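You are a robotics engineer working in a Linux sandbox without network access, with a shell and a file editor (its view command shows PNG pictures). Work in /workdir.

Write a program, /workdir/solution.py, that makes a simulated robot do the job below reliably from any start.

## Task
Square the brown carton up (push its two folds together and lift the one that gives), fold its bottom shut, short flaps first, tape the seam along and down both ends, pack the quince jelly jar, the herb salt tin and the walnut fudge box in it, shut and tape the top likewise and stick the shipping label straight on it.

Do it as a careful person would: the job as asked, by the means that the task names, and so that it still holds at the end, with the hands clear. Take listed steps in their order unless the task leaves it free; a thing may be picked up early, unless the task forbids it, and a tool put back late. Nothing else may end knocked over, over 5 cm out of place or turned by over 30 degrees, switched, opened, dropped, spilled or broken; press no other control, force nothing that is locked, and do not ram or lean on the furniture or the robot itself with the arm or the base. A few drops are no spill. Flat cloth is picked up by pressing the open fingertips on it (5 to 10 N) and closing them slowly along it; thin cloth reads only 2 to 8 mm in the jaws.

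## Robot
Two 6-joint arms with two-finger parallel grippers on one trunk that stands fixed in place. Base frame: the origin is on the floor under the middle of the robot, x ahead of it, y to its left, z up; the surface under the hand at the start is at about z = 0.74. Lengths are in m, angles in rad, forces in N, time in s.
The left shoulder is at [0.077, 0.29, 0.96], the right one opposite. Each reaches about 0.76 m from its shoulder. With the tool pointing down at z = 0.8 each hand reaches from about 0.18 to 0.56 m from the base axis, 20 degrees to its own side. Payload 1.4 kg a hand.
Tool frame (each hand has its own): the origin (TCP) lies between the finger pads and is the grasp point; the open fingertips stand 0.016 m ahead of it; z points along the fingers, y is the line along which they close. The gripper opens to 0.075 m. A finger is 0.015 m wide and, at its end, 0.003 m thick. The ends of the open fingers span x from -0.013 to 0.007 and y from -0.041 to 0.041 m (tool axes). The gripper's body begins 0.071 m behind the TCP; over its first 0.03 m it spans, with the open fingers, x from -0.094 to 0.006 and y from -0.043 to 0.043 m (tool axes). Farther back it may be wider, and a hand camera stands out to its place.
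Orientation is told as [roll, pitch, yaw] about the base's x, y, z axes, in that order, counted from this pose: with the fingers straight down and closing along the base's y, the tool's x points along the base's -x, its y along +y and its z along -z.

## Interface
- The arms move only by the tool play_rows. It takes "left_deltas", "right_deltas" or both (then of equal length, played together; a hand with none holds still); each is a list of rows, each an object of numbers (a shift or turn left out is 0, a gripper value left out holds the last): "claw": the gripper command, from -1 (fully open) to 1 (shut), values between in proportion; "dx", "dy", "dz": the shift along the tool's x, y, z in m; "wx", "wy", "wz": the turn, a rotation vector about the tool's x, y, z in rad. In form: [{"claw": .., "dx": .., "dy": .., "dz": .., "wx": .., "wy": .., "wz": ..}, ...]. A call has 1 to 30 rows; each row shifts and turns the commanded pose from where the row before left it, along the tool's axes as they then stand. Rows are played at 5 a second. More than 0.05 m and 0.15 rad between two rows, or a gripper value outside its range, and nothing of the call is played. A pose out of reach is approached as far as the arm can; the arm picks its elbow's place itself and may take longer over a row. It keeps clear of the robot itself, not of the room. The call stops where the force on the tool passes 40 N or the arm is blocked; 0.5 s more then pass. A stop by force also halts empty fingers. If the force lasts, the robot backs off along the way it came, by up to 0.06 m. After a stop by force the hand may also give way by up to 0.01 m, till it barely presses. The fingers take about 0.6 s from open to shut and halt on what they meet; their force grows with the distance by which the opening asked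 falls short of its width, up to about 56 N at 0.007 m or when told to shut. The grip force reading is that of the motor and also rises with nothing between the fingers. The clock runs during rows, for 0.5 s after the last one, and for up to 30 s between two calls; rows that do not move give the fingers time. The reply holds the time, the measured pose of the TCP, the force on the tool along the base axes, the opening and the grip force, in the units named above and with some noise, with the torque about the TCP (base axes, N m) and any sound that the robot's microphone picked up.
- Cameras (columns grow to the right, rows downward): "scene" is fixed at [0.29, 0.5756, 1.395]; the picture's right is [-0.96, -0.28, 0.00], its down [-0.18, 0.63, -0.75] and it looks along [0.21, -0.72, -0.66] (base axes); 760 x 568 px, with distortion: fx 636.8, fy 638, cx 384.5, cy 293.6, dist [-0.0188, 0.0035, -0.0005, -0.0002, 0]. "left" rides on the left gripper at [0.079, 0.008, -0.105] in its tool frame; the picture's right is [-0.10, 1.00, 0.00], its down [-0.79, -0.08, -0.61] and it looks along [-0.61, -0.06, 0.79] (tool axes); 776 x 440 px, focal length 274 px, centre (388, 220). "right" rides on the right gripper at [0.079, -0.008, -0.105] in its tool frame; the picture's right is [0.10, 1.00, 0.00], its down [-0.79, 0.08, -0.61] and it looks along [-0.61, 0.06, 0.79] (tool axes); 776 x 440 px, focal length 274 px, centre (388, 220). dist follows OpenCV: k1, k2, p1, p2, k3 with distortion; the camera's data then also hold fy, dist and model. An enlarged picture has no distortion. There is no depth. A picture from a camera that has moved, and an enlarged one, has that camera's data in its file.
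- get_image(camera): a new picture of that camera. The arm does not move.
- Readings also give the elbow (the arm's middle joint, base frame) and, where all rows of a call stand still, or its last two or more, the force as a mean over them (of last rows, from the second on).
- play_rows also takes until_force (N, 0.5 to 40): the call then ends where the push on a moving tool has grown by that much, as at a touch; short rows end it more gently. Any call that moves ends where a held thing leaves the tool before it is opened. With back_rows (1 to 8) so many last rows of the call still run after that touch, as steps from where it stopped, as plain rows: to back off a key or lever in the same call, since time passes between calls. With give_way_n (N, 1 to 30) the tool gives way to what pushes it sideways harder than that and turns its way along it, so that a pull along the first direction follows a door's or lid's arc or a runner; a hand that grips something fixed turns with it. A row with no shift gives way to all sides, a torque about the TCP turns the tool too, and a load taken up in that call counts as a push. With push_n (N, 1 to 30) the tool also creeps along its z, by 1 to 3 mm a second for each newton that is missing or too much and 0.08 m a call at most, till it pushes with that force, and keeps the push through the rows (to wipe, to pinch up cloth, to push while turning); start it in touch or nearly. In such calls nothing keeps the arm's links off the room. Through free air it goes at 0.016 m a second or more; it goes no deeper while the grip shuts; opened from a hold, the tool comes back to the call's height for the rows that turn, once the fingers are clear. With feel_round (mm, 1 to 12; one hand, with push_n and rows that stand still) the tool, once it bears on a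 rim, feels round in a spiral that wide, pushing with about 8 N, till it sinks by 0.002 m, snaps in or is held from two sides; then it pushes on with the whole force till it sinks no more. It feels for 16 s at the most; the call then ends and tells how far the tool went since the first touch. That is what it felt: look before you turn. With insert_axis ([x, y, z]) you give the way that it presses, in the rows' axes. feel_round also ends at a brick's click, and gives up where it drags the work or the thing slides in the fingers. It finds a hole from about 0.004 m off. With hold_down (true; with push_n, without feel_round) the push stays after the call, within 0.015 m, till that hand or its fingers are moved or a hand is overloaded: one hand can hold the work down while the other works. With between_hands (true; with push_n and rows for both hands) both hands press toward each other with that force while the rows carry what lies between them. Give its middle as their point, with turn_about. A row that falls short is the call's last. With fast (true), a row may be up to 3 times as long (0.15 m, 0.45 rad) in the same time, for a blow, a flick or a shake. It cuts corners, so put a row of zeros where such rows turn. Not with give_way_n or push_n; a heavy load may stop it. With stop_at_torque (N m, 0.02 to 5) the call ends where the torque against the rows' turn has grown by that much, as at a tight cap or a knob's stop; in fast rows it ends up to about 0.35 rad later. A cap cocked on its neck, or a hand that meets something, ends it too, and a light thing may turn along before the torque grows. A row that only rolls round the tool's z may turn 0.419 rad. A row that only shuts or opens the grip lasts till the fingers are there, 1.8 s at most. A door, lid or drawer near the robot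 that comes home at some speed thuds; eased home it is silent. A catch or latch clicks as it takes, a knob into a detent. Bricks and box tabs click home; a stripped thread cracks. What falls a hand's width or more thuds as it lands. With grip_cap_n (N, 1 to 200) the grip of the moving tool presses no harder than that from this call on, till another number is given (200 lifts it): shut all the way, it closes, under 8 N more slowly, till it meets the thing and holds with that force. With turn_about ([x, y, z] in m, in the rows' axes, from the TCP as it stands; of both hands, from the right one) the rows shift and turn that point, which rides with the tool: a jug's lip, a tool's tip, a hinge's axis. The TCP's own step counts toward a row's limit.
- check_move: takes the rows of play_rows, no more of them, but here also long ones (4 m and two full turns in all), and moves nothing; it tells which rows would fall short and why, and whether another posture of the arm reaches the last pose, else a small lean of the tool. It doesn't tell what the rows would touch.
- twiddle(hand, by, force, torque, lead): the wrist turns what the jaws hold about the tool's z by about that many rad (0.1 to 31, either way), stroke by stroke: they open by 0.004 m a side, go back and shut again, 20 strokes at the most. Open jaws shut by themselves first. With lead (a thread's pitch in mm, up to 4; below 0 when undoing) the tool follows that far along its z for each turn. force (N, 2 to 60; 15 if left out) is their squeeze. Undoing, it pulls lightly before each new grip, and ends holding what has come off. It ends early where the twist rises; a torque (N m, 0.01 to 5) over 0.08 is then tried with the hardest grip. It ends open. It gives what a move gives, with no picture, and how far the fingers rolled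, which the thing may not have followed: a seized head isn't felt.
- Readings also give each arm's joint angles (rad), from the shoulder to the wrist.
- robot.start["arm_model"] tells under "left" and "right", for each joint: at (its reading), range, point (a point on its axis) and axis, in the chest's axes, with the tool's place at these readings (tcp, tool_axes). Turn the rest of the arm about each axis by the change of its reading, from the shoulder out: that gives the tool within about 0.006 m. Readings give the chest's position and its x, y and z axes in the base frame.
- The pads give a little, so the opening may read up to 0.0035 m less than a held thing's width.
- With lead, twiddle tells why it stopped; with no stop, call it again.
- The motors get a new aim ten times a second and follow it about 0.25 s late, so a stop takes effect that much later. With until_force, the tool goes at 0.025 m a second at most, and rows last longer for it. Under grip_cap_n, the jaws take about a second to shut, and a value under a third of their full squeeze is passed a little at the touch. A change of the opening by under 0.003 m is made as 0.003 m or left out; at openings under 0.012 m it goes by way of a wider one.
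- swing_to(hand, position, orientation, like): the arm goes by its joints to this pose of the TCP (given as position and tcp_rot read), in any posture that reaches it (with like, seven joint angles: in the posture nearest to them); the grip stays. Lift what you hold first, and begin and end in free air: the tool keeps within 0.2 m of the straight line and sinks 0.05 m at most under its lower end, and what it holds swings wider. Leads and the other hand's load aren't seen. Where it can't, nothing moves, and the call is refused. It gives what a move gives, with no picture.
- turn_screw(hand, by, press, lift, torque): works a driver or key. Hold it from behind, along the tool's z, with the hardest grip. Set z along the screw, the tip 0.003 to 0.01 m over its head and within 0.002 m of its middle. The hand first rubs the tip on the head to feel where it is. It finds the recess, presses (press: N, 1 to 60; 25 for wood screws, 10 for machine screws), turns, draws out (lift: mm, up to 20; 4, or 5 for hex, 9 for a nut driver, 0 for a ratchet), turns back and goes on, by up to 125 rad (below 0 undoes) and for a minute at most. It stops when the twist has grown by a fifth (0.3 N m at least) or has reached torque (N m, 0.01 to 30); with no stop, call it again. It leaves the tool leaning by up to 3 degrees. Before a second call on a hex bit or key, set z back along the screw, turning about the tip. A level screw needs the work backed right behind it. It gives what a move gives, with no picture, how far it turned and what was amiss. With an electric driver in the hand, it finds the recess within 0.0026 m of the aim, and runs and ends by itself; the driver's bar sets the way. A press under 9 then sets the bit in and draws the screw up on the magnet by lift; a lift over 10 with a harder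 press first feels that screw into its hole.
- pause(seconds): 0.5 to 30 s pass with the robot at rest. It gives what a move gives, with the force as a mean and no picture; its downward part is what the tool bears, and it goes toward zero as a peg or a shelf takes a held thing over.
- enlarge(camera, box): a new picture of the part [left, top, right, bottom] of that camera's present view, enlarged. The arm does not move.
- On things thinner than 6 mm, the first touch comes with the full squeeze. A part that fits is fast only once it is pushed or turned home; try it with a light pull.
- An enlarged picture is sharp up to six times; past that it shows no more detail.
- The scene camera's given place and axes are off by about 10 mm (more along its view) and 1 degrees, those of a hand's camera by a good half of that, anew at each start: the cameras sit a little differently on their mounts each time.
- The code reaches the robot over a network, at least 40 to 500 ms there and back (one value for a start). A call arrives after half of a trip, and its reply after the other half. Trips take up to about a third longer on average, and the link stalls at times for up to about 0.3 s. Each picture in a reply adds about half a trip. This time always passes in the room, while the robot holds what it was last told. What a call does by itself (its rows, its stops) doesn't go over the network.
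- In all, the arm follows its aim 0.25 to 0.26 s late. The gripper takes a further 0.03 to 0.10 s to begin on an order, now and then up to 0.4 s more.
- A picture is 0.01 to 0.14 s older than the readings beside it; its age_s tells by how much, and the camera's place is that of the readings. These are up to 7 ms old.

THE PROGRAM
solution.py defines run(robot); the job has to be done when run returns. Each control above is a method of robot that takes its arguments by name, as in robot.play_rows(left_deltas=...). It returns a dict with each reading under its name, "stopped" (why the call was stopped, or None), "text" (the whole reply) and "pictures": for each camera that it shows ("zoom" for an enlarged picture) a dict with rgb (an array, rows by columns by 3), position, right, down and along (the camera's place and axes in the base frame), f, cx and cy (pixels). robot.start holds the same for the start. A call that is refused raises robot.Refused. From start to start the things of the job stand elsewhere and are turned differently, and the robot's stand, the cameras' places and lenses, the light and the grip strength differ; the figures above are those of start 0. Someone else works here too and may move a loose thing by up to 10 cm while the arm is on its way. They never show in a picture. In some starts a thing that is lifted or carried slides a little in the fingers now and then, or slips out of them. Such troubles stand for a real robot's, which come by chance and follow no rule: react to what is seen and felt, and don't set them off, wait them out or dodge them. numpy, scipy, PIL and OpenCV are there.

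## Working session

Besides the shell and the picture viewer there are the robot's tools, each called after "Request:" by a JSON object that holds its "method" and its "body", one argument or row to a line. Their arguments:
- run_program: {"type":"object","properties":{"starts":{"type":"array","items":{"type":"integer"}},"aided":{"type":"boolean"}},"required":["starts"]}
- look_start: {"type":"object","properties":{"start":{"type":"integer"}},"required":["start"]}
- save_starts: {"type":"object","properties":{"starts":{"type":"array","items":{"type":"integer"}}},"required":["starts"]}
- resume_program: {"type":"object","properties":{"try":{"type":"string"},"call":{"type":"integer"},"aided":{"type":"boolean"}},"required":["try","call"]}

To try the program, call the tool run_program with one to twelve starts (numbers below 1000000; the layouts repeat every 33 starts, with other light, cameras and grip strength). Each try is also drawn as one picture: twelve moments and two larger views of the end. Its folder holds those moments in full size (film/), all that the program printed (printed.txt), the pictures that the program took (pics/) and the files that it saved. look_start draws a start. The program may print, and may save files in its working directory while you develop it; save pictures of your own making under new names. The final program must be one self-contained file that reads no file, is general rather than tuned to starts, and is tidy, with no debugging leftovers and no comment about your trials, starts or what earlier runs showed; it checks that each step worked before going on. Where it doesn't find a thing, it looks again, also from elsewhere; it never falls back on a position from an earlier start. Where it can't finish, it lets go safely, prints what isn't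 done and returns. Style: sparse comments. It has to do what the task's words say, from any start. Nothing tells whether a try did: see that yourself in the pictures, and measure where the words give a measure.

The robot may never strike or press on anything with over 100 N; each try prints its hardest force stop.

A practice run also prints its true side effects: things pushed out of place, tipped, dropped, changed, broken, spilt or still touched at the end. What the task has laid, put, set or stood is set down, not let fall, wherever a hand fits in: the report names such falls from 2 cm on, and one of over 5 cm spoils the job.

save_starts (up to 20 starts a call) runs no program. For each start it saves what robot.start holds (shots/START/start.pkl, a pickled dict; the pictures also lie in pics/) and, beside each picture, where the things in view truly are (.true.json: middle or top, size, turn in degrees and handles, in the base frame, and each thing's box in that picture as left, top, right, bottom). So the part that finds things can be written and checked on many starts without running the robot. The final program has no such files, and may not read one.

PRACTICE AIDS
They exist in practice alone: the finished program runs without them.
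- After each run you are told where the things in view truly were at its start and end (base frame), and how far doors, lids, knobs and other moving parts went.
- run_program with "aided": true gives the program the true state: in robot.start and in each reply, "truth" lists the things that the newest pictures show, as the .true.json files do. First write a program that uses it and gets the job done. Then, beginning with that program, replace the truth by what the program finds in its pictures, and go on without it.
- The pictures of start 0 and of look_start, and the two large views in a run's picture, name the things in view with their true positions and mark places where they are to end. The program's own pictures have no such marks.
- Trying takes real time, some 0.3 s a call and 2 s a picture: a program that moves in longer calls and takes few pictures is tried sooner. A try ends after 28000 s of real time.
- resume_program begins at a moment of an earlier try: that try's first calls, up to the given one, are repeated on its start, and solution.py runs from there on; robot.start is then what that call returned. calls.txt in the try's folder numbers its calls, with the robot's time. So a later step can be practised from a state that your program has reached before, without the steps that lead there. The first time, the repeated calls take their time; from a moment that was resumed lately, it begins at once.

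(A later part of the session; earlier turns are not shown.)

```bash
cd /workdir && cat dev/lab.py && cat solution.py
```

```text
"""Development harness: loads src/*.py, adds truth-based looking, marks and prints."""
import os, sys, glob, pickle, time
for _f in sorted(glob.glob('/workdir/src/[a-z]_*.py')): exec(compile(open(_f).read(), _f, 'exec'))
np.set_printoptions(precision=3, suppress=True, linewidth=220)
DRY = bool(os.environ.get('DRY')); deg = np.degrees
def mm(v): return np.round(np.asarray(v)*1000).astype(int)
def true_carton(things):
    """Carton from one picture's truth."""
    t = {x['name'].replace('brown carton ', ''): x for x in things}
    w = [v['now'] if 'back' not in k else 180-v['now'] for k, v in t.items() if k.endswith('wall')]
    if not w: return None
    c = Carton(np.eye(4), rad(w[0])); P = []; Q = []; A = []; B = []
    for k, v in t.items():
        s = k.split()
        if k == 'brown carton': P.append(EZ*CARD/2); Q.append(v['centre'])
        elif s[-1] == 'wall':
            W, L = c.wall(s[0]); P.append(apply(W, [L/2, 0, -CARD/2])); Q.append(v['centre']); A.append(-EY); B.append(v['axis'])
        elif s[-1] == 'flap':
            F = c.flap(s[0], s[1], 0); P.append(F[:3, 3]); Q.append(v['pivot']); A.append(F[:3, 0]); B.append(v['axis']); c.flaps[s[0], s[1]] = rad(v['now'])
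    P, Q = np.array(P), np.array(Q); R = Rotation.align_vectors(np.r_[Q-Q.mean(0), np.array(B)*.07], np.r_[P-P.mean(0), np.array(A)*.07])[0].as_matrix()
    c.frame = pose(R, Q.mean(0)-R@P.mean(0)); return c
def describe(c):
    R = c.frame[:3, :3]
    return (f"mid={mm(c.middle())} x={R[:,0].round(2)} y={R[:,1].round(2)} wall={deg(c.angle):.1f} " +
            ' '.join(f'{k[0][0]}{k[1][0]}={deg(a):.0f}' for k, a in sorted(c.flaps.items(), key=lambda a: a[0][::-1]) if abs(a) > .03))
def why(hand, H, stages, P, grace=0.):
    for F, S, *f in stages:
        q, m = ik(hand, F@H); q = leaning(hand, q, f[0]) if f else q; d = {k: clearance(hand, q[None], P, {k: v}, grace)[0] for k, v in S.items()}; k = min(d, key=d.get)
        print(f'     p={mm((F@H)[:3,3])} z={(F@H)[:3,2].round(2)} q={q.round(2)} m={m:.2f} {k} {d[k]*1000:.0f}')
def canon(c, packed=None):
    """True carton relabelled so that its upper end is 'bottom' and x points to the left."""
    if abs(c.frame[2,1])<.7: return c
    M=c.middle(); R=c.frame[:3,:3]; fl=dict(c.flaps); ang=c.angle; sw={'front':'back','back':'front','left':'right','right':'left','top':'bottom','bottom':'top'}
    if R[2,1]>0: R=R@rx(np.pi); ang=np.pi-ang; fl={(sw[n] if n in('front','back') else n,sw[e]):a for (n,e),a in fl.items()}
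    if R[1,0]<0: R=R@ry(np.pi); fl={(sw[n],e):a for (n,e),a in fl.items()}
    n=Carton(pose(R),ang,fl); return n.but(shift(M-n.middle())@n.frame)

NAMES={'box':'walnut fudge box','jar':'quince jelly jar','tin':'herb salt tin','gun':'red tape gun','label':'shipping label'}
OPT=dict(cheat=True,debug=True,quiet=False,roller=1)
def _getstate(v): return {k:x for k,x in v.__dict__.items() if k!='colour'}
def _setstate(v,d):
    v.__dict__.update(d); red,green,blue=np.log(cv2.GaussianBlur(v.rgb.astype(np.float32),(0,0),.6)+4).transpose(2,0,1)
    v.colour=np.dstack([red-green,green-blue,(red+green+blue)/3]); v.colour[~v.free]=np.nan
View.__getstate__=_getstate; View.__setstate__=_setstate
def caller(k=2): return sys._getframe(k).f_code.co_name
def cdiff(c,t):
    d=logr(c.frame[:3,:3]@t.frame[:3,:3].T); fl=[f'{k[0][0]}{k[1][0]}{deg(c.flaps.get(k,0)-a):+.0f}' for k,a in t.flaps.items() if abs(c.flaps.get(k,0)-a)>.1]
    e=(c.middle()-t.middle())*1000; bad=np.linalg.norm(e)>6 or np.linalg.norm(d)>.06 or abs(c.angle-t.angle)>.08
    return f"err={e.round(1)} rot={deg(d).round(1)} wall{deg(c.angle-t.angle):+.1f} {' '.join(fl)}",bad
class Lab(Job):
    def __init__(s, robot):
        s.n=0; s.t=0; s.truth={}; s.tc=None; s.M=np.eye(4); s.fits=[]; s.take(robot.start); Job.__init__(s,robot)
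    def take(s,r):
        if r.get('truth') and not DRY:
            for t in r['truth']: s.truth[t['name']]=t
            s.tc=true_carton(r['truth']) or s.tc
    def true(s): return canon(s.tc.but(s.M@s.tc.frame))
    def true_place(s,name):
        t=s.truth[NAMES[name]]; return s.M@planar(*t['centre'][:2],rad(t['yaw']+90*(name=='label')))
    def call(s,name,**k):
        r=Job.call(s,name,**k); s.n+=1; s.take(r)
        if name=='play_rows' and not DRY:
            with open('joints.pkl','ab') as f:
                for h,a in s.arms.items():
                    if h+'_deltas' in k: q=ik(h,a.read)[0]; pickle.dump(dict(n=s.n,hand=h,cmd=ik(h,a.command)[0],read=q,aim=a.angles(a.aim),at=a.joints(),give=a.give(q,a.push),lag=a.lag,push=a.push,weight=a.weight,rows=len(k[h+'_deltas']),F=r[h+'_force'],who=caller(4)+'.'+caller(3)),f)
        if any('out of reach' in k for k in r): print('  SHORT',s.n,caller(4),caller(5),[k for k in r if 'out of reach' in k][0][:150])
        if 'left_position' in r:
            s.r=r; s.t=r['time']; extra=[l for l in r['text'].split('\n') if l.strip() and not l.startswith(('time','left_','right_','chest','left joints','right joints'))]
            if extra: print('  TEXT',s.n,' / '.join(extra)[:200])
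        return r
    def play(s,paths,jaws=None,pushes=None,**o):
        if DRY:
            out={}
            for h,p in paths.items():
                q=ik(h,np.array(p[::2]+p[-1:]))[0]; P=np.vstack([hand_points(np.ravel((jaws or {}).get(h,s[h].jaws))[-1]),s[h].load])
                for k,v in s.solids(None if len(paths)==2 else h,['carton']).items():
                    if k not in('table','load') and (d:=clearance(h,q,P,{k:v}).min())<.003 and not (k.split()[0] in NAMES and k.split()[0]==getattr(s,'cur',0)): out[h[0]+':'+k]=int(d*1000)
            if len(paths)==2:
                d=min(clearance('right',ik('right',paths['right'][min(i,len(paths['right'])-1)])[0][None],s['right'].points(),arm_solids('left',paths['left'][min(i,len(paths['left'])-1)],s['left'].jaws))[0] for i in range(0,max(map(len,paths.values())),2))
                if d<.005: out['arms']=int(d*1000)
            f=sys._getframe(1)
            while f.f_code.co_name in('move','press','grip','settle','together','play'): f=f.f_back
            if out: print('  CLOSE',f.f_code.co_name,f.f_lineno,out)
        Job.play(s,paths,jaws,pushes,**o)
        if DRY:
            for h,w in (jaws or {}).items():
                if np.ravel(w)[-1]==0:
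                    f=sys._getframe(1); W=.002
                    while f:
                        if f.f_code.co_name=='pick_up': W=GRIPS[f.f_locals['name']][0]
                        f=f.f_back
                    s[h].width=s.robot.w[h]=W
    def survey(s):
        if not DRY:
            Job.survey(s); print('  found',*[f"{k} {mm((s.places[k]-s.true_place(k))[:2,3])}" for k in NAMES if NAMES[k] in s.truth],'table',mm(s.table[:2,3]),deg(heading(s.table[:3,0])).round(),s.width,len(s.things['others'])); return
        L=pickle.load(open('/workdir/dev/layouts.pkl','rb'))[s.robot.n]; s.believe(Carton(L['carton'],FLAT)); s.table,s.width,s.things['others']=L['table']
        for k in NAMES: s.note(k,L[k])
        for h in HANDS: s.robot.T[h]=s[h].read=s[h].aim=ASIDE[h]; s[h].sync()
    def debug_cal(s,x,a,b):
        t=s.truth['brown carton']; s.M=planar(*x[30:])@inv(planar(*t['centre'][:2],rad(t['yaw'])))
        print(f'  cal {np.median(abs(a)):.2f} {np.median(abs(b)):.2f}',deg(x[:6]).round(1),deg(x[12:18]).round(1),'trunk',mm(x[24:30]),'flat',mm(x[30:32]),deg(x[32]).round())
    def see(s,name,hand,**k):
        s.cur=name
        if DRY:
            if k: s.visit(hand,s.places[name][:3,3]+EZ*.04,[.4,0,-1],.22)
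            return s.places[name]
        s.truth.pop(NAMES[name],None); before=s.places[name]; s.seen=[]
        try: G=Job.see(s,name,hand,**k)
        finally: pickle.dump((s.seen,name,before,s.true_place(name) if NAMES[name] in s.truth else None),open(f'see_{s.n:03}.pkl','wb'))
        if NAMES[name] in s.truth:
            T=s.true_place(name); print(f'[{s.n} {s.t:.0f}s] {caller()} {name} at',mm(G[:2,3]),'moved',mm((G-before)[:2,3]),'err',((G-T)[:2,3]*1000).round(1),deg(wrap(heading(G[:3,0])-heading(T[:3,0]),SYMMETRY[name] or 1e-9)).round(1),'tilt',s.truth[NAMES[name]].get('tilt'),len(s.seen))
        return G
    def view(s,*a,**k):
        if DRY: return None
        v=Job.view(s,*a,**k); s.seen=getattr(s,'seen',[])[-7:]+[v]; return v
    def debug_fit(s,views,guesses,radius,c,share,error):
        s.fits.append(f"{''.join(v.camera[0] for v in views)}:{share:.2f}/{error*1000:.1f}"); s.last=(views,guesses,radius)
    def see_carton(s,*guesses,**k):
        if DRY: s.believe(guesses[0]); return s.carton
        who=caller(3) if caller() in('review','confirm') else caller(); who+='?'*(caller()=='confirm')
        s.fits=[]
        try: c=Job.see_carton(s,*guesses,**k)
        except Failed:
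            if not OPT['cheat']: raise
            c=guesses[0]
        finally: pickle.dump((*s.last,s.true()),open(f'fit_{s.n:03}.pkl','wb'))
        t=s.true(); text,bad=cdiff(c,t); print(f'[{s.n} {s.t:.0f}s]',who,describe(t),'|',text,*s.fits,'BAD'*int(bad))
        if bad and OPT['cheat']:
            g=min(guesses,key=lambda g:gap(g.frame,t.frame)[1]+abs(g.angle-t.angle)); s.believe(g.but(t.frame,t.angle if g.angle!=FLAT else None,{k:a for k,a in t.flaps.items() if g.flaps.get(k)!=np.pi/2}))
        return s.carton
    def debug(s,tag):
        if tag.startswith('HITCH'): print(f'[{s.n} {s.t:.0f}s]',tag); assert not DRY,tag
        if DRY or not OPT['debug']: return
        s.call('get_image',camera='scene'); c=s.true(); F=c.lid() if abs(c.frame[2,1])>.7 else c.frame
        print(f'[{s.n} {s.t:.0f}s] ({tag})',describe(c),*[f"{h[0]}:{mm(apply(inv(F)@s[h].now(),s[h].point))} e={mm(F[:3,:3].T@(apply(s[h].now(),s[h].point)-apply(s[h].aim,s[h].point)))}" for h in HANDS])
    def debug_roller(s,lid,H,place,along,up):
        if DRY or not OPT['roller']: return
        R=s['right']; G=R.now()@inv(H); r=s.r; t=''
        if OPT['roller']>1:
            s.truth.pop(NAMES['gun'],None); s.call('get_image',camera='scene'); g=s.truth.get(NAMES['gun'])
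            if g:
                L=s.true().lid(); c,h=apply(s.M,g['centre']),apply(s.M,g['handles'][0]); Q=Rotation.align_vectors([h-c,G[:3,2]],[[-.094,-.017,0],EZ],[np.inf,1])[0].as_matrix()
                t=f"true {mm(apply(inv(L),c+Q@(ROLLER-[0,0,.029])))} slip {deg(logr(G[:3,:3].T@Q)).round(0)} tilt {g['tilt']} lid {mm((inv(lid)@L)[:3,3])}"
        print(f"   {s.n} {np.array([*place,along,up])} at {mm(apply(inv(lid)@G,ROLLER))} w {R.width*1000:.1f} F {(lid[:3,:3].T@r['right_force']).round(0)}",t)
    def debug_tape(s,views,F,lengths):
        print('  tape',''.join(v.camera[0] for v in views),tape_cover(views,F,lengths)); pickle.dump((views,F,lengths,s.true()),open(f'tape_{s.n:03}_{len(lengths)}_{lengths[0]*1000:.0f}.pkl','wb'))
    def debug_label(s,views,L,x,share,errors):
        t=s.truth.get(NAMES['label']); print('  label',''.join(v.camera[0] for v in views),(x*[1000,1000,57,1000,57,57]).round(1),f'{share:.2f}',(errors[:3]*[1000,1000,57]).round(1),'true',mm(apply(s.M,t['centre'])-L[:3,3]),deg(wrap(rad(t['yaw']+90)+heading(s.M[:3,0])-heading(L[:3,0]),np.pi)).round(1),t['tilt'])
        pickle.dump((views,L),open(f'label_{s.n:03}.pkl','wb'))
    def mark(s,name):
        if not DRY: pickle.dump({k:v for k,v in s.__dict__.items() if k not in('robot','seen','last','r')},open(f'mark_{name}.pkl','wb')); print('MARK',name,'call',s.n)
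def describe(c):
    R=c.frame[:3,:3]
    return (f"{mm(c.middle())} yaw={deg(heading(R[:,0])):.0f} up={R[2,1]:.2f} wall={deg(c.angle):.1f} "+' '.join(f'{k[0][0]}{k[1][0]}={deg(a):.0f}' for k,a in sorted(c.flaps.items(),key=lambda a:a[0][::-1]) if abs(a)>.05 and not(k[1]=='top' and abs(a-1.57)<.1)))
_best_of=best_of
def best_of(hand,options,*a,**k):
    i,m=_best_of(hand,options,*a,**k); f=sys._getframe(1)
    if (f.f_code.co_name=='select' or (f.f_code.co_name=='choose' and f.f_locals['spread'] is None)) and m<(.45 if OPT['quiet'] else .7):
        T=a[0][0][0]@(options[i] if np.ndim(options)==3 else options[0,i]); print(f"  low {hand[0]} {f.f_locals.get('what',caller(3))}: m={m:.2f} z={T[:3,2].round(2)}")
        if m<.2 and np.ndim(options)==3 and not OPT['quiet']: why(hand,options[i],a[0],a[1])
    return i,m
if DRY: short_of_flap=lambda *a:.005
def start(robot,steps,mark=None):
    if mark:
        g=Lab.__new__(Lab); g.__dict__.update(pickle.load(open(f'/workdir/runs/{mark}.pkl','rb'))); g.robot=robot
        if DRY: robot.T={h:g[h].command for h in HANDS}; robot.w={h:g[h].width for h in HANDS}
    else: g=Lab(robot)
    for k in steps:
        try:
            g.expect()
            if callable(k): k(g)
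            else: STEPS[k][1](g); g.mark(f's{k}')
        except Failed as e:
            print('FAILED',k,e)
            if DRY and not OPT['quiet']: raise
            break
    return g
if DRY:
    taped=lambda rig: [rig.travel(**{h:view_pose(rig,h,apply(rig.carton.lid(),[w*.1085,0,-.025]),-w*rig.carton.lid()[:3,0]-.7*EZ,.26)}) or rig.travel(**{h:b}) for h,w,b in (('right',-1,rig['right'].aim),('left',1,rig['left'].aim))]
    see_label=lambda rig,L,loose:(np.eye(4),1)
    _now=Arm.now; Arm.now=lambda s: s.aim if hasattr(s,'aim') else _now(s)
def torques(g,F):
    for h in HANDS:
        a=g[h]; qc=ik(h,a.command)[0]; qr=ik(h,a.read)[0]; R=F[:3,:3].T
        print(f'     {h[0]} cmd-read',mm(qc-qr),'ff',mm(a.give(qr,a.push)),'lag',a.lag.round(1),'miss',mm(a.angles(a.aim)-a.joints()),'F',(R@g.r[h+'_force']).round(0))
import sys; sys.path.insert(0,'/workdir/dev')
from lab import *
def run(robot):
    start(robot,range(11))
```

```bash
cd /workdir && cat src/d_things.py src/e_camera.py src/f_survey.py
```

```text
# ---------------------------------------------------------------- the things

LONG, SHORT, CARD, FLAP = 0.21, 0.145, 0.0035, 0.0735
CREASE = {'front': 0.053, 'right': 0.049, 'back': 0.053, 'left': 0.049}
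ENDS = {'bottom': -1, 'top': 1}
LID = 0.053 + CARD / 2
FRONT, BACK = ('front', 'bottom'), ('back', 'bottom')
SHORTS = (('right', 'bottom'), ('left', 'bottom'))


class Carton:
    """Frame: middle of the front wall's outside; x to the right wall, y to the top, z to the back wall."""

    def __init__(self, frame, angle, flaps=None):
        self.frame, self.angle, self.flaps = frame, angle, dict(flaps or {})

    def but(self, frame=None, angle=None, flaps=None):
        return Carton(self.frame if frame is None else frame, self.angle if angle is None else angle,
                      {**self.flaps, **(flaps or {})})

    def wall(self, name):
        """Frame on the inside of a wall, at the fold where it begins (x along it, z inward), and its length."""
        turn, x, up, length = {'front': (0, -1, 0, LONG), 'right': (self.angle, 1, 0, SHORT),
                               'back': (np.pi, 1, 1, LONG), 'left': (np.pi + self.angle, -1, 1, SHORT)}[name]
        fold = np.array([x * LONG / 2, 0, CARD]) + up * SHORT * ry(-self.angle)[:, 0]
        return self.frame @ pose(ry(-turn), fold), length

    def flap(self, name, end, angle=None):
        """Frame in the middle of a flap's crease: y toward its free edge, z to its inner side."""
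        W, length = self.wall(name)
        angle = self.flaps.get((name, end), 0) if angle is None else angle
        return W @ pose(rz(np.pi * (end == 'bottom')) @ rx(angle), [length / 2, ENDS[end] * CREASE[name], -CARD / 2])

    def panels(self):
        """Name, frame and two opposite corners of each piece of card."""
        for name, half in CREASE.items():
            W, length = self.wall(name)
            yield name, W, [0, -half, -CARD], [length, half, 0]
            for end in ENDS:
                yield (name, end), self.flap(name, end), [CARD - length / 2, 0, -CARD / 2], \
                    [length / 2 - CARD, FLAP, CARD / 2]

    def solids(self, without=()):
        return {name: box(T, lo, hi) for name, T, lo, hi in self.panels() if name not in without}

    def points(self):
        return np.vstack([apply(T, shell(lo, [*hi[:2], lo[2]], 0.035)) for _, T, lo, hi in self.panels()])

    def resting(self):
        return self.but(raised(self.frame, TABLE - self.points()[:, 2].min()))

    def upright(self):
        """Whether it stands on a shut end."""
        return self.flaps.get(('front', 'top')) == np.pi / 2

    def middle(self):
        return apply(self.frame, EZ * CARD + SHORT / 2 * ry(-self.angle)[:, 0])

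    def lid(self):
        """Frame on the shut 'bottom': x along the seam to the right wall, y to the back wall, z outward."""
        return pose(self.frame[:3, :3] @ rx(np.pi / 2), self.middle() - self.frame[:3, 1] * LID)

    def folded(self, front, back, short=None):
        """The same carton with its 'bottom' flaps folded by so many degrees."""
        shorts = {} if short is None else dict.fromkeys(SHORTS, rad(short))
        return self.but(flaps={FRONT: rad(front), BACK: rad(back), **shorts})


def standing(x, y, yaw, angle=np.pi / 2, upright=False):
    """The carton on end. Its upper end is called 'bottom'; the lower one is shut once it is turned for packing."""
    c = Carton(pose(rz(yaw) @ rx(-np.pi / 2)), angle, {(name, 'top'): upright * np.pi / 2 for name in CREASE})
    return c.but(shift([x, y, TABLE + (LID if upright else CREASE['front'] + FLAP)] - c.middle()) @ c.frame)


GOODS = {'box': (.11, .05, .036), 'jar': (.054, .054, .075), 'tin': (.052, .052, .06)}
ROLLER = np.array([.1415, -.0505, .029])
LABEL, LABEL_HEIGHT = np.array([0.1, 0.064]), 0.075


def solids_of(name, T):
    """The solids of a loose thing that stands at T; those of the label are its stand's."""
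    if name == 'gun':
        return {'roll': cylinder(T @ shift([.037, .0075, 0]), .0545, 0, .058),
                'roller': cylinder(T @ shift(ROLLER * [1, 1, 0]), .012, 0, .056),
                'blade': box(T, [.09, -.045, 0], [.135, -.022, .056]),
                'handle': box(T, [-.1535, -.028, .014], [-.03, -.006, .044])}
    if name == 'label':
        return {'post': box(T, [-.004, -.024, 0], [.07, .024, .074]),
                'plate': box(T, [-.022, -.021, .068], [.065, .021, .074]),
                'foot': box(T, [-.0225, -.045, 0], [.0825, .045, .017])}
    x, y, z = GOODS[name]
    return {'': box(T, [-x / 2, -y / 2, 0], [x / 2, y / 2, z]) if name == 'box' else cylinder(T, x / 2, 0, z)}


def points_of(name):
    if name == 'gun':
        return np.vstack([rings([.037, .0075], .0545, (0, .029, .058), 16), rings(ROLLER, .012, (0, .029, .056), 8),
                          shell([-.1535, -.028, .014], [-.03, -.006, .044], .025)])
    x, y, z = GOODS[name]
    return shell([-x / 2, -y / 2, 0], [x / 2, y / 2, z], .02) if name == 'box' else rings([0, 0], x / 2, (0, z / 2, z))
# ---------------------------------------------------------------- pictures

def camera_pose(data):
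    u, _, v = np.linalg.svd(np.c_[data['right'], data['down'], data['along']])
    return pose(u @ v, data['position'])


def polygon(solid):
    _, half, radius = solid
    if not radius:
        return half[:2] * [[1, 1], [-1, 1], [-1, -1], [1, -1]]
    return rings([0, 0], radius + half[0], [0], 24)[:, :2]


def pierces(solids, eye, rays):
    """Which of the rays from the eye meet a solid."""
    hit = np.zeros(len(rays), bool)
    for solid in solids:
        frame, half, _ = solid
        corners = polygon(solid)
        outward = unit(np.cross(np.c_[np.roll(corners, -1, 0) - corners, np.zeros(len(corners))], EZ))
        normals = np.vstack([outward, EZ, -EZ])
        room = np.r_[(outward[:, :2] * corners).sum(1), half[2], half[2]] - normals @ apply(frame, eye)
        slope = normals @ frame[:3, :3] @ rays.T
        t = room[:, None] / np.where(slope == 0, 1e-12, slope)
        hit |= np.where(slope < 0, t, 0).max(0) < np.where(slope >= 0, t, np.inf).min(0)
    return hit


def outline(solids, eye, spacing):
    """Points on the solids' joint outline as the eye sees it, the way out at each, and the solid it belongs to."""
    points, directions, owners = [], [], []
    for k, solid in enumerate(solids):
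        flat = polygon(solid)
        low, high = (apply(inv(solid[0]), np.c_[flat, np.full(len(flat), s * solid[1][2])]) for s in (-1, 1))
        starts = np.vstack([low, high, low])
        spans = np.vstack([np.roll(low, -1, 0), np.roll(high, -1, 0), high]) - starts
        counts = np.round(np.linalg.norm(spans, axis=1) / spacing + 0.25 * bool(solid[2])).astype(int)
        edge = np.repeat(np.arange(len(counts)), counts)
        part = (np.arange(len(edge)) - (np.cumsum(counts) - counts)[edge] + 0.5) / counts[edge]
        points.append(starts[edge] + spans[edge] * part[:, None])
        directions.append(spans[edge])
        owners.append(np.full(len(edge), k))
    P = np.vstack(points)
    side = unit(np.cross(np.vstack(directions), P - eye))
    one, other = (pierces(solids, eye, P + s * 1e-4 * side - eye) for s in (1, -1))
    keep = one != other
    return P[keep], np.where(one[:, None], -side, side)[keep], np.concatenate(owners)[keep]


class View:
    """A picture as logarithms (red over green, green over blue, lightness), without what the robot hides."""

    def __init__(self, camera, data, T, blockers):
        self.camera, self.T, self.rgb = camera, T, data['rgb']
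        self.f, self.centre = data['f'], np.array([data['cx'], data['cy']]) - 0.5
        height, width = self.rgb.shape[:2]
        rows, columns = grid(np.arange(1.5, height, 4), np.arange(1.5, width, 4))
        hidden = pierces(blockers, self.eye, self.rays(np.c_[columns, rows]) @ T[:3, :3].T)
        hidden = cv2.dilate(hidden.reshape(len(set(rows)), -1).astype(np.uint8), np.ones((3, 3)))
        self.free = cv2.resize(hidden, (width, height), interpolation=cv2.INTER_NEAREST) == 0
        red, green, blue = np.log(cv2.GaussianBlur(self.rgb.astype(np.float32), (0, 0), 0.6) + 4).transpose(2, 0, 1)
        self.colour = np.dstack([red - green, green - blue, (red + green + blue) / 3])
        self.colour[~self.free] = np.nan

    @property
    def eye(self):
        return self.T[:3, 3]

    def rays(self, pixels):
        return np.c_[(pixels - self.centre) / self.f, np.ones(len(pixels))]

    def pixels(self, P):
        Y = (P - self.eye) @ self.T[:3, :3]
        return np.where(Y[..., 2:] > 0.02, Y[..., :2] / np.maximum(Y[..., 2:], 0.02) * self.f + self.centre, -99)

    def pixel_size(self, P):
        return np.linalg.norm(P - self.eye, axis=-1) / self.f

    def tinted(self, tint, blur=0.0):
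        F = self.colour @ np.float32(tint)
        if blur > 0.8:
            weight = cv2.GaussianBlur(self.free.astype(np.float32), (0, 0), blur)
            F = np.where(self.free, cv2.GaussianBlur(np.nan_to_num(F), (0, 0), blur) / (weight + 1e-6), np.nan)
        return F

    def read(self, F, P, order=1):
        return map_coordinates(F, np.moveaxis(self.pixels(P)[..., ::-1], -1, 0), order=order, cval=np.nan)

    def edges(self, solids, tint, reach):
        """Outline points in view, their ways out, solids, and how far out the tint drops (nan where it doesn't)."""
        P, side, owner = outline(solids, self.eye, 0.006)
        if not len(P):
            return P, side, owner, np.zeros(0)
        half = np.maximum(reach / 5, 1.6 * self.pixel_size(P))[:, None, None]
        F = self.tinted(tint, 0.35 * np.median(half[:, 0, 0] / self.pixel_size(P)))
        across = np.linspace(-reach, reach, 25)
        line = P[:, None] + across[:, None] * side[:, None]
        along = unit(np.cross(side, P - self.eye))[:, None] * 0.0015
        drop = sum(self.read(F, line + k * along - half * side[:, None]) -
                   self.read(F, line + k * along + half * side[:, None]) for k in (-1, 0, 1)) / 3
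        seen = np.isfinite(drop[:, 9:16]).all(1)
        drop = drop[seen]
        k = np.clip(np.nan_to_num(np.minimum(drop, 1 + drop / 9) * (1 - 0.4 * (across / reach) ** 2)).argmax(1), 3, 21)
        near = np.take_along_axis(drop, k[:, None] + np.arange(-3, 4), 1)
        peak = np.nan_to_num(near).argmax(1)
        a, b, c = np.take_along_axis(near, np.clip(peak, 1, 5)[:, None] + np.arange(-1, 2), 1).T
        offset = across[k + peak - 3] + (a - c) / np.minimum(a - 2 * b + c, -1e-9) * reach / 24
        return P[seen], side[seen], owner[seen], np.where((b > 0.35) & (b >= a) & (b >= c), offset, np.nan)


def scan(views, model, guesses, radius, step):
    """The best of the guesses (x, y, ...), each shifted all over a disc, and how much of its outline is there.

    model(guess) lists the parts of a thing, each as its solids and the tint under which they stand out.
    """
    dx, dy = grid(*[np.arange(-round(radius / step), round(radius / step) + 1) * step] * 2)
    shifts = np.c_[dx, dy, 0 * dx][np.hypot(dx, dy) <= radius + 1e-6]
    middle = np.r_[guesses[0][:2], TABLE]
    maps = [[view.tinted(tint, 0.35 * step / view.pixel_size(middle)) for view in views]
            for _, tint in model(guesses[0])]
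    best = (-1, guesses[0])
    for x in guesses:
        found, seen = 0, 25
        for (solids, _), pictures in zip(model(x), maps):
            for view, F in zip(views, pictures):
                P, side, _ = (part[::1 + len(part) // 40] for part in outline(solids, view.eye, 0.008))
                inner, outer = (view.read(F, P + s * step * side + shifts[:, None], 0) for s in (-0.9, 0.9))
                drop = np.clip(inner - outer, -0.5, 1) - 0.6 * np.clip(np.abs(inner - outer) - 3, 0, 1)
                found, seen = found + np.nansum(drop, 1), seen + np.isfinite(drop).sum(1)
        k = np.argmax(found / seen)
        if (found / seen)[k] > best[0]:
            best = ((found / seen)[k], np.r_[x[:2] + shifts[k, :2], x[2:]])
    return best[1], best[0]


def fit(views, model, x, spread, reaches=(.012, .008, .004, .003)):
    """Fits a model's outline to the views. Returns its numbers, the share of outline found, and their errors."""
    x, first, prior = np.array(x, float), np.array(x, float), np.array(spread) ** -2.0
    for reach in reaches:
        slopes, offsets, weights = [], [], []
        for (solids, tint), *others in zip(model(x), *(model(x + d) for d in np.eye(len(x)) * 1e-5)):
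            moves = [inv(np.array([s[0] for s in other])) @ np.array([s[0] for s in solids]) for other, _ in others]
            for view in views:
                P, side, owner, offset = view.edges(solids, tint, reach)
                slopes.append(np.array([((M[owner, :3, :3] @ P[..., None])[..., 0] + M[owner, :3, 3] - P) * side
                                        for M in moves]).sum(-1).T / 1e-5)
                offsets.append(offset)
                weights.append(np.full(len(P), 0.0012 ** -2 * 8 / (30 + len(P))))
        J, offset, weight = np.vstack(slopes), np.concatenate(offsets), np.concatenate(weights)
        weight, offset = np.where(np.isfinite(offset), weight, 0), np.nan_to_num(offset, nan=1.0)
        step = np.zeros(len(x))
        for _ in range(6):
            w = weight / (1 + ((offset - J @ step) / (reach / 3 + 0.0005)) ** 2) ** 2
            H = J.T @ (J * w[:, None]) + np.diag(prior)
            step = np.linalg.solve(H, J.T @ (w * offset) + prior * (first - x))
        x = x + step
    share = (np.abs(offset - J @ step) < 0.0025).sum() / (len(offset) + 5)
    return x, share, np.sqrt(np.diag(np.linalg.inv(H)))


def view_pose(rig, hand, target, direction, distance, spread=24):
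    """A free pose from which the hand's camera sees the target, beside the fingers, along about that direction."""
    arm = rig[hand]
    sight = axes(direction, [.3, .5, .1])
    sights, cost = variants(sight, (sight[:, 0], spread), (sight[:, 1], spread), weight=0.6)
    sights, cost = sights[::3], cost[::3]
    u, v, roll = grid((-.5, 0, .5), (-.45, -.25), rad(np.arange(0, 360, 20)))
    inside = rz(roll) @ np.array([axes([a, b, 1], EX).T for a, b in zip(u, v)])
    cameras = pose(sights[:, None] @ inside, (target - sights[:, :, 2] * distance)[:, None])
    options = cameras.reshape(-1, 4, 4) @ inv(arm.mount @ arm.lens)
    cost = (cost[:, None] + abs(u) * 0.2).ravel()
    cost += 0.05 * np.abs(ik(hand, options)[0] - ik(hand, arm.aim)[0]).max(1)
    points = np.vstack([hand_points(OPEN), arm.load])
    return options[select(hand, 'look', options, [(np.eye(4), rig.solids(hand))], points, cost, 0.03)]
# ---------------------------------------------------------------- getting to know the robot and the table

ASIDE = {hand: fk(hand, np.array([-.7, -.3, 1.9, 1.1, 1.57, 0])) for hand in HANDS}
UNKNOWN = {'low': box(np.eye(4), [.2, -1, .7], [1.2, 1, .85]), 'far': box(np.eye(4), [.6, -1, .7], [1.2, 1, 1.1])}
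SIGHTS = {'right': [(.45, -.17)] * 8 + [(.45, -.55)] * 2, 'left': [(.45, -.15)] * 8 + [(.45, .15)] * 2}


def survey_poses(rig, hand):
    """Postures as unlike one another as can be, from each of which the camera looks at the table."""
    q = np.random.default_rng(0).uniform([-.7, -.6, .9, -.8, .6, -1.8], [1.2, 1.1, 2.5, 1.35, 2.5, 1.8], (60000, 6))
    T = fk(hand, q)
    q = q[(T[:, 2, 3] > 0.88) & (T[:, 0, 3] > 0.24) & (T[:, 2, 2] < -0.3)]
    chosen = []
    for target in SIGHTS[hand][::-1]:
        u, v, depth = apply(inv(fk(hand, q) @ rig[hand].lens), [*target, TABLE]).T
        good = q[(abs(u) < 0.45 * depth) & (abs(v / depth + 0.28) < 0.17) & (abs(depth - 0.37) < 0.11)][:600]
        good = good[clearance(hand, good, hand_points(OPEN), rig.solids(hand), most=0.05) > 0.035]
        others = np.array(chosen or [good.mean(0)])
        chosen.append(good[np.linalg.norm((good[:, None] - others) * [2, 2, 2, 1.5, 1.5, 1], axis=2).min(1).argmax()])
    order = [ik(hand, rig[hand].aim)[0]]
    while chosen:
        order.append(chosen.pop(int(np.argmin(np.linalg.norm(np.array(chosen) - order[-1], axis=1)))))
    return fk(hand, np.array(order[1:]))


def look_around(rig):
    """Views from the hands, the joint angles read at each, and views from the scene camera."""
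    views, angles, scenes = [], [], [rig.view('scene', margin=0.015)]
    rig.things['unknown'] = UNKNOWN
    rig.travel(**ASIDE, jaws=dict.fromkeys(HANDS, OPEN))
    for hand in HANDS:
        for T in survey_poses(rig, hand):
            rig.travel(**{hand: T})
            views.append(rig.view(hand, margin=0.004))
            angles.append(rig[hand].joints())
        rig.travel(**{hand: ASIDE[hand]})
    del rig.things['unknown']
    return views, np.array(angles), scenes + [rig.view('scene', margin=0.015)]


# How far off may be: each arm's joints and camera, the trunk, and the flat carton.
DOUBT = np.r_[np.tile(np.r_[rad([.8, .8, 1, 1.5, 2, 4]), [.006] * 3, rad([.5] * 3)], 2),
              [.01] * 3, rad([1.2] * 3), 1, 1, 1]
FINGER_ENDS = np.array([[.007, -.0386, .016], [.007, .0386, .016]])
ROUNDS = ((15, 0), (5, 0), (3, 0), (8, .03), (6, .02), (4, .012), (2, .008), (1.2, .004), (.8, .003))


def skew(A, B, u, v):
    """By what angle the rays u and v of the cameras A and B miss each other."""
    u, v, t = (A[..., :3, :3] @ u[..., None])[..., 0], (B[..., :3, :3] @ v[..., None])[..., 0], (B - A)[..., :3, 3]
    a, b = np.cross(t, u), np.cross(t, v)
    return (a * v).sum(1) / np.sqrt((a * a + b * b).sum(1))


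def matches(views):
    """Pairs of views and their rays to the same features."""
    sift, rays, looks, pairs = cv2.SIFT_create(1500, contrastThreshold=0.012), [], [], []
    for view in views:
        mask = cv2.erode(view.free.astype(np.uint8), np.ones((13, 13)))
        spots, look = sift.detectAndCompute(cv2.cvtColor(view.rgb, cv2.COLOR_RGB2GRAY), mask)
        rays.append(view.rays(np.array([spot.pt for spot in spots]) - 0.25))
        looks.append(np.sqrt(look / look.sum(1, keepdims=True)))
    for i, j in zip(*np.triu_indices(len(views), 1)):
        unlike = 2 - 2 * looks[i] @ looks[j].T
        first, second = np.partition(unlike, 1, axis=1)[:, :2].T
        mate = unlike.argmin(1)
        sure = (first < 0.6 * second) & (unlike.argmin(0)[mate] == np.arange(len(mate)))
        u, v = rays[i][sure], rays[j][mate[sure]]
        near = np.abs(skew(views[i].T, views[j].T, u, v)) < 0.15
        u, v = u[near], v[near]
        if len(u) >= 12:
            agree = cv2.findEssentialMat(u[:, :2], v[:, :2], np.eye(3), cv2.RANSAC, .999, 1.2 / views[i].f)[1]
            if agree is not None and agree.sum() >= 10:
                pairs += [(i, j, u[k], v[k]) for k in np.flatnonzero(agree)[::1 + agree.sum() // 40]]
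    need(len(pairs) > 200, 'the cameras see too little to be calibrated')
    return [np.array(column) for column in zip(*pairs)]


def fingertips(views, lens):
    """The pixels of the two open fingertips, which are dark in all views of a hand."""
    light = np.percentile([cv2.cvtColor(view.rgb, cv2.COLOR_RGB2GRAY) for view in views], 80, axis=0)
    pixels = []
    for Y in apply(inv(lens), FINGER_ENDS):
        left, top = (Y[:2] / Y[2] * views[0].f + views[0].centre - 50).astype(int)
        patch = light[top:top + 110, left:left + 100]
        blobs = cv2.connectedComponents(np.uint8(patch < np.percentile(patch, [5, 70]).mean()))[1]
        rows, columns = np.nonzero(blobs == 1 + np.bincount(blobs[-1], minlength=2)[1:].argmax())
        pixels.append([left + columns[rows < rows.min() + 2].mean(), top + rows.min() - 0.5])
    return np.array(pixels)


def calibrate(rig, views, angles):
    """Finds the joints' offsets and the cameras' true places from features, fingertips and the flat carton."""
    i, j, u, v = matches(views)
    tips = [fingertips([view for view in views if view.camera == hand], rig[hand].lens) for hand in HANDS]

    def trunk(x):
        return nudge(shift(EZ * 0.96), x[24:30]) @ shift(-EZ * 0.96)

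    def cameras(x):
        return np.vstack([trunk(x) @ nudge(fk(hand, q + y[:6]), y[6:]) @ rig[hand].lens
                          for hand, q, y in zip(HANDS, np.split(angles, 2), np.split(x[:24], 2))])

    def misses(x, sightings):
        C = cameras(x)
        parts = [skew(C[i], C[j], u, v) * views[0].f]
        for hand, y, pixels in zip(HANDS, np.split(x[:24], 2), tips):
            Y = apply(inv(nudge(np.eye(4), y[6:]) @ rig[hand].lens), FINGER_ENDS)
            parts += [(Y[:, :2] / Y[:, 2:] * views[0].f + views[0].centre - pixels).ravel()] * 6
        for k, P, normals in sightings:
            Y = apply(inv(C[k]) @ planar(*x[30:]), P)
            parts.append((unit(Y) * normals).sum(1) * views[k].f)
        return np.concatenate(parts)

    def sighting(k, reach):
        P, side, _, offset = views[k].edges(*flat_carton(x[30:])[0], reach)
        P, side, offset = (part[np.isfinite(offset)] for part in (P, side, offset))
        normals = unit(np.cross(P + side * offset[:, None] - views[k].eye, np.cross(side, P - views[k].eye)))
        return k, apply(inv(planar(*x[30:])), P), normals @ views[k].T[:3, :3]

    x = np.zeros(33)
    for scale, reach in ROUNDS:
        if reach and not x[30:].any():
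            x[30:] = find_flat(views)
        sightings = [sighting(k, reach) for k in range(len(views)) if reach]
        for _ in range(2):
            r = misses(x, sightings)
            J = np.array([misses(x + d, sightings) - r for d in np.eye(33) * 1e-6]).T / 1e-6
            w = 0.3 / (scale ** 2 + r ** 2)
            x -= np.linalg.solve(J.T @ (J * w[:, None]) + np.diag(DOUBT ** -2), J.T @ (w * r) + x / DOUBT ** 2)
        for view, T in zip(views, cameras(x)):
            view.T = T
    need(np.median(np.abs(r)) < 1, 'the cameras could not be calibrated')
    for arm, y in zip(rig.arms.values(), (x[:12], x[12:24])):
        arm.offsets, arm.mount, arm.trunk = y[:6], nudge(np.eye(4), y[6:]), trunk(x)
        arm.sync()
    rig.debug_cal(x, r[:len(i)], r[len(i):])
    return x[30:]


def align_scene(views, parts, middle):
    """The correction of the scene camera's place under which the outlines of the known parts fit its views."""
    def motion(x):
        return pose(rotv(x[3:]), x[:3]) @ shift(-middle)

    def model(x):
        return [([(frame @ inv(motion(x)), *size) for frame, *size in solids], tint) for solids, tint in parts]

    x = scan(views, model, [np.r_[middle, 0, 0, 0]], 0.06, 0.006)[0]
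    return inv(motion(fit(views, model, x, (.02, .02, .015, .015, .015, .02), (.012, .012, .008, .005, .003, .003))[0]))
```

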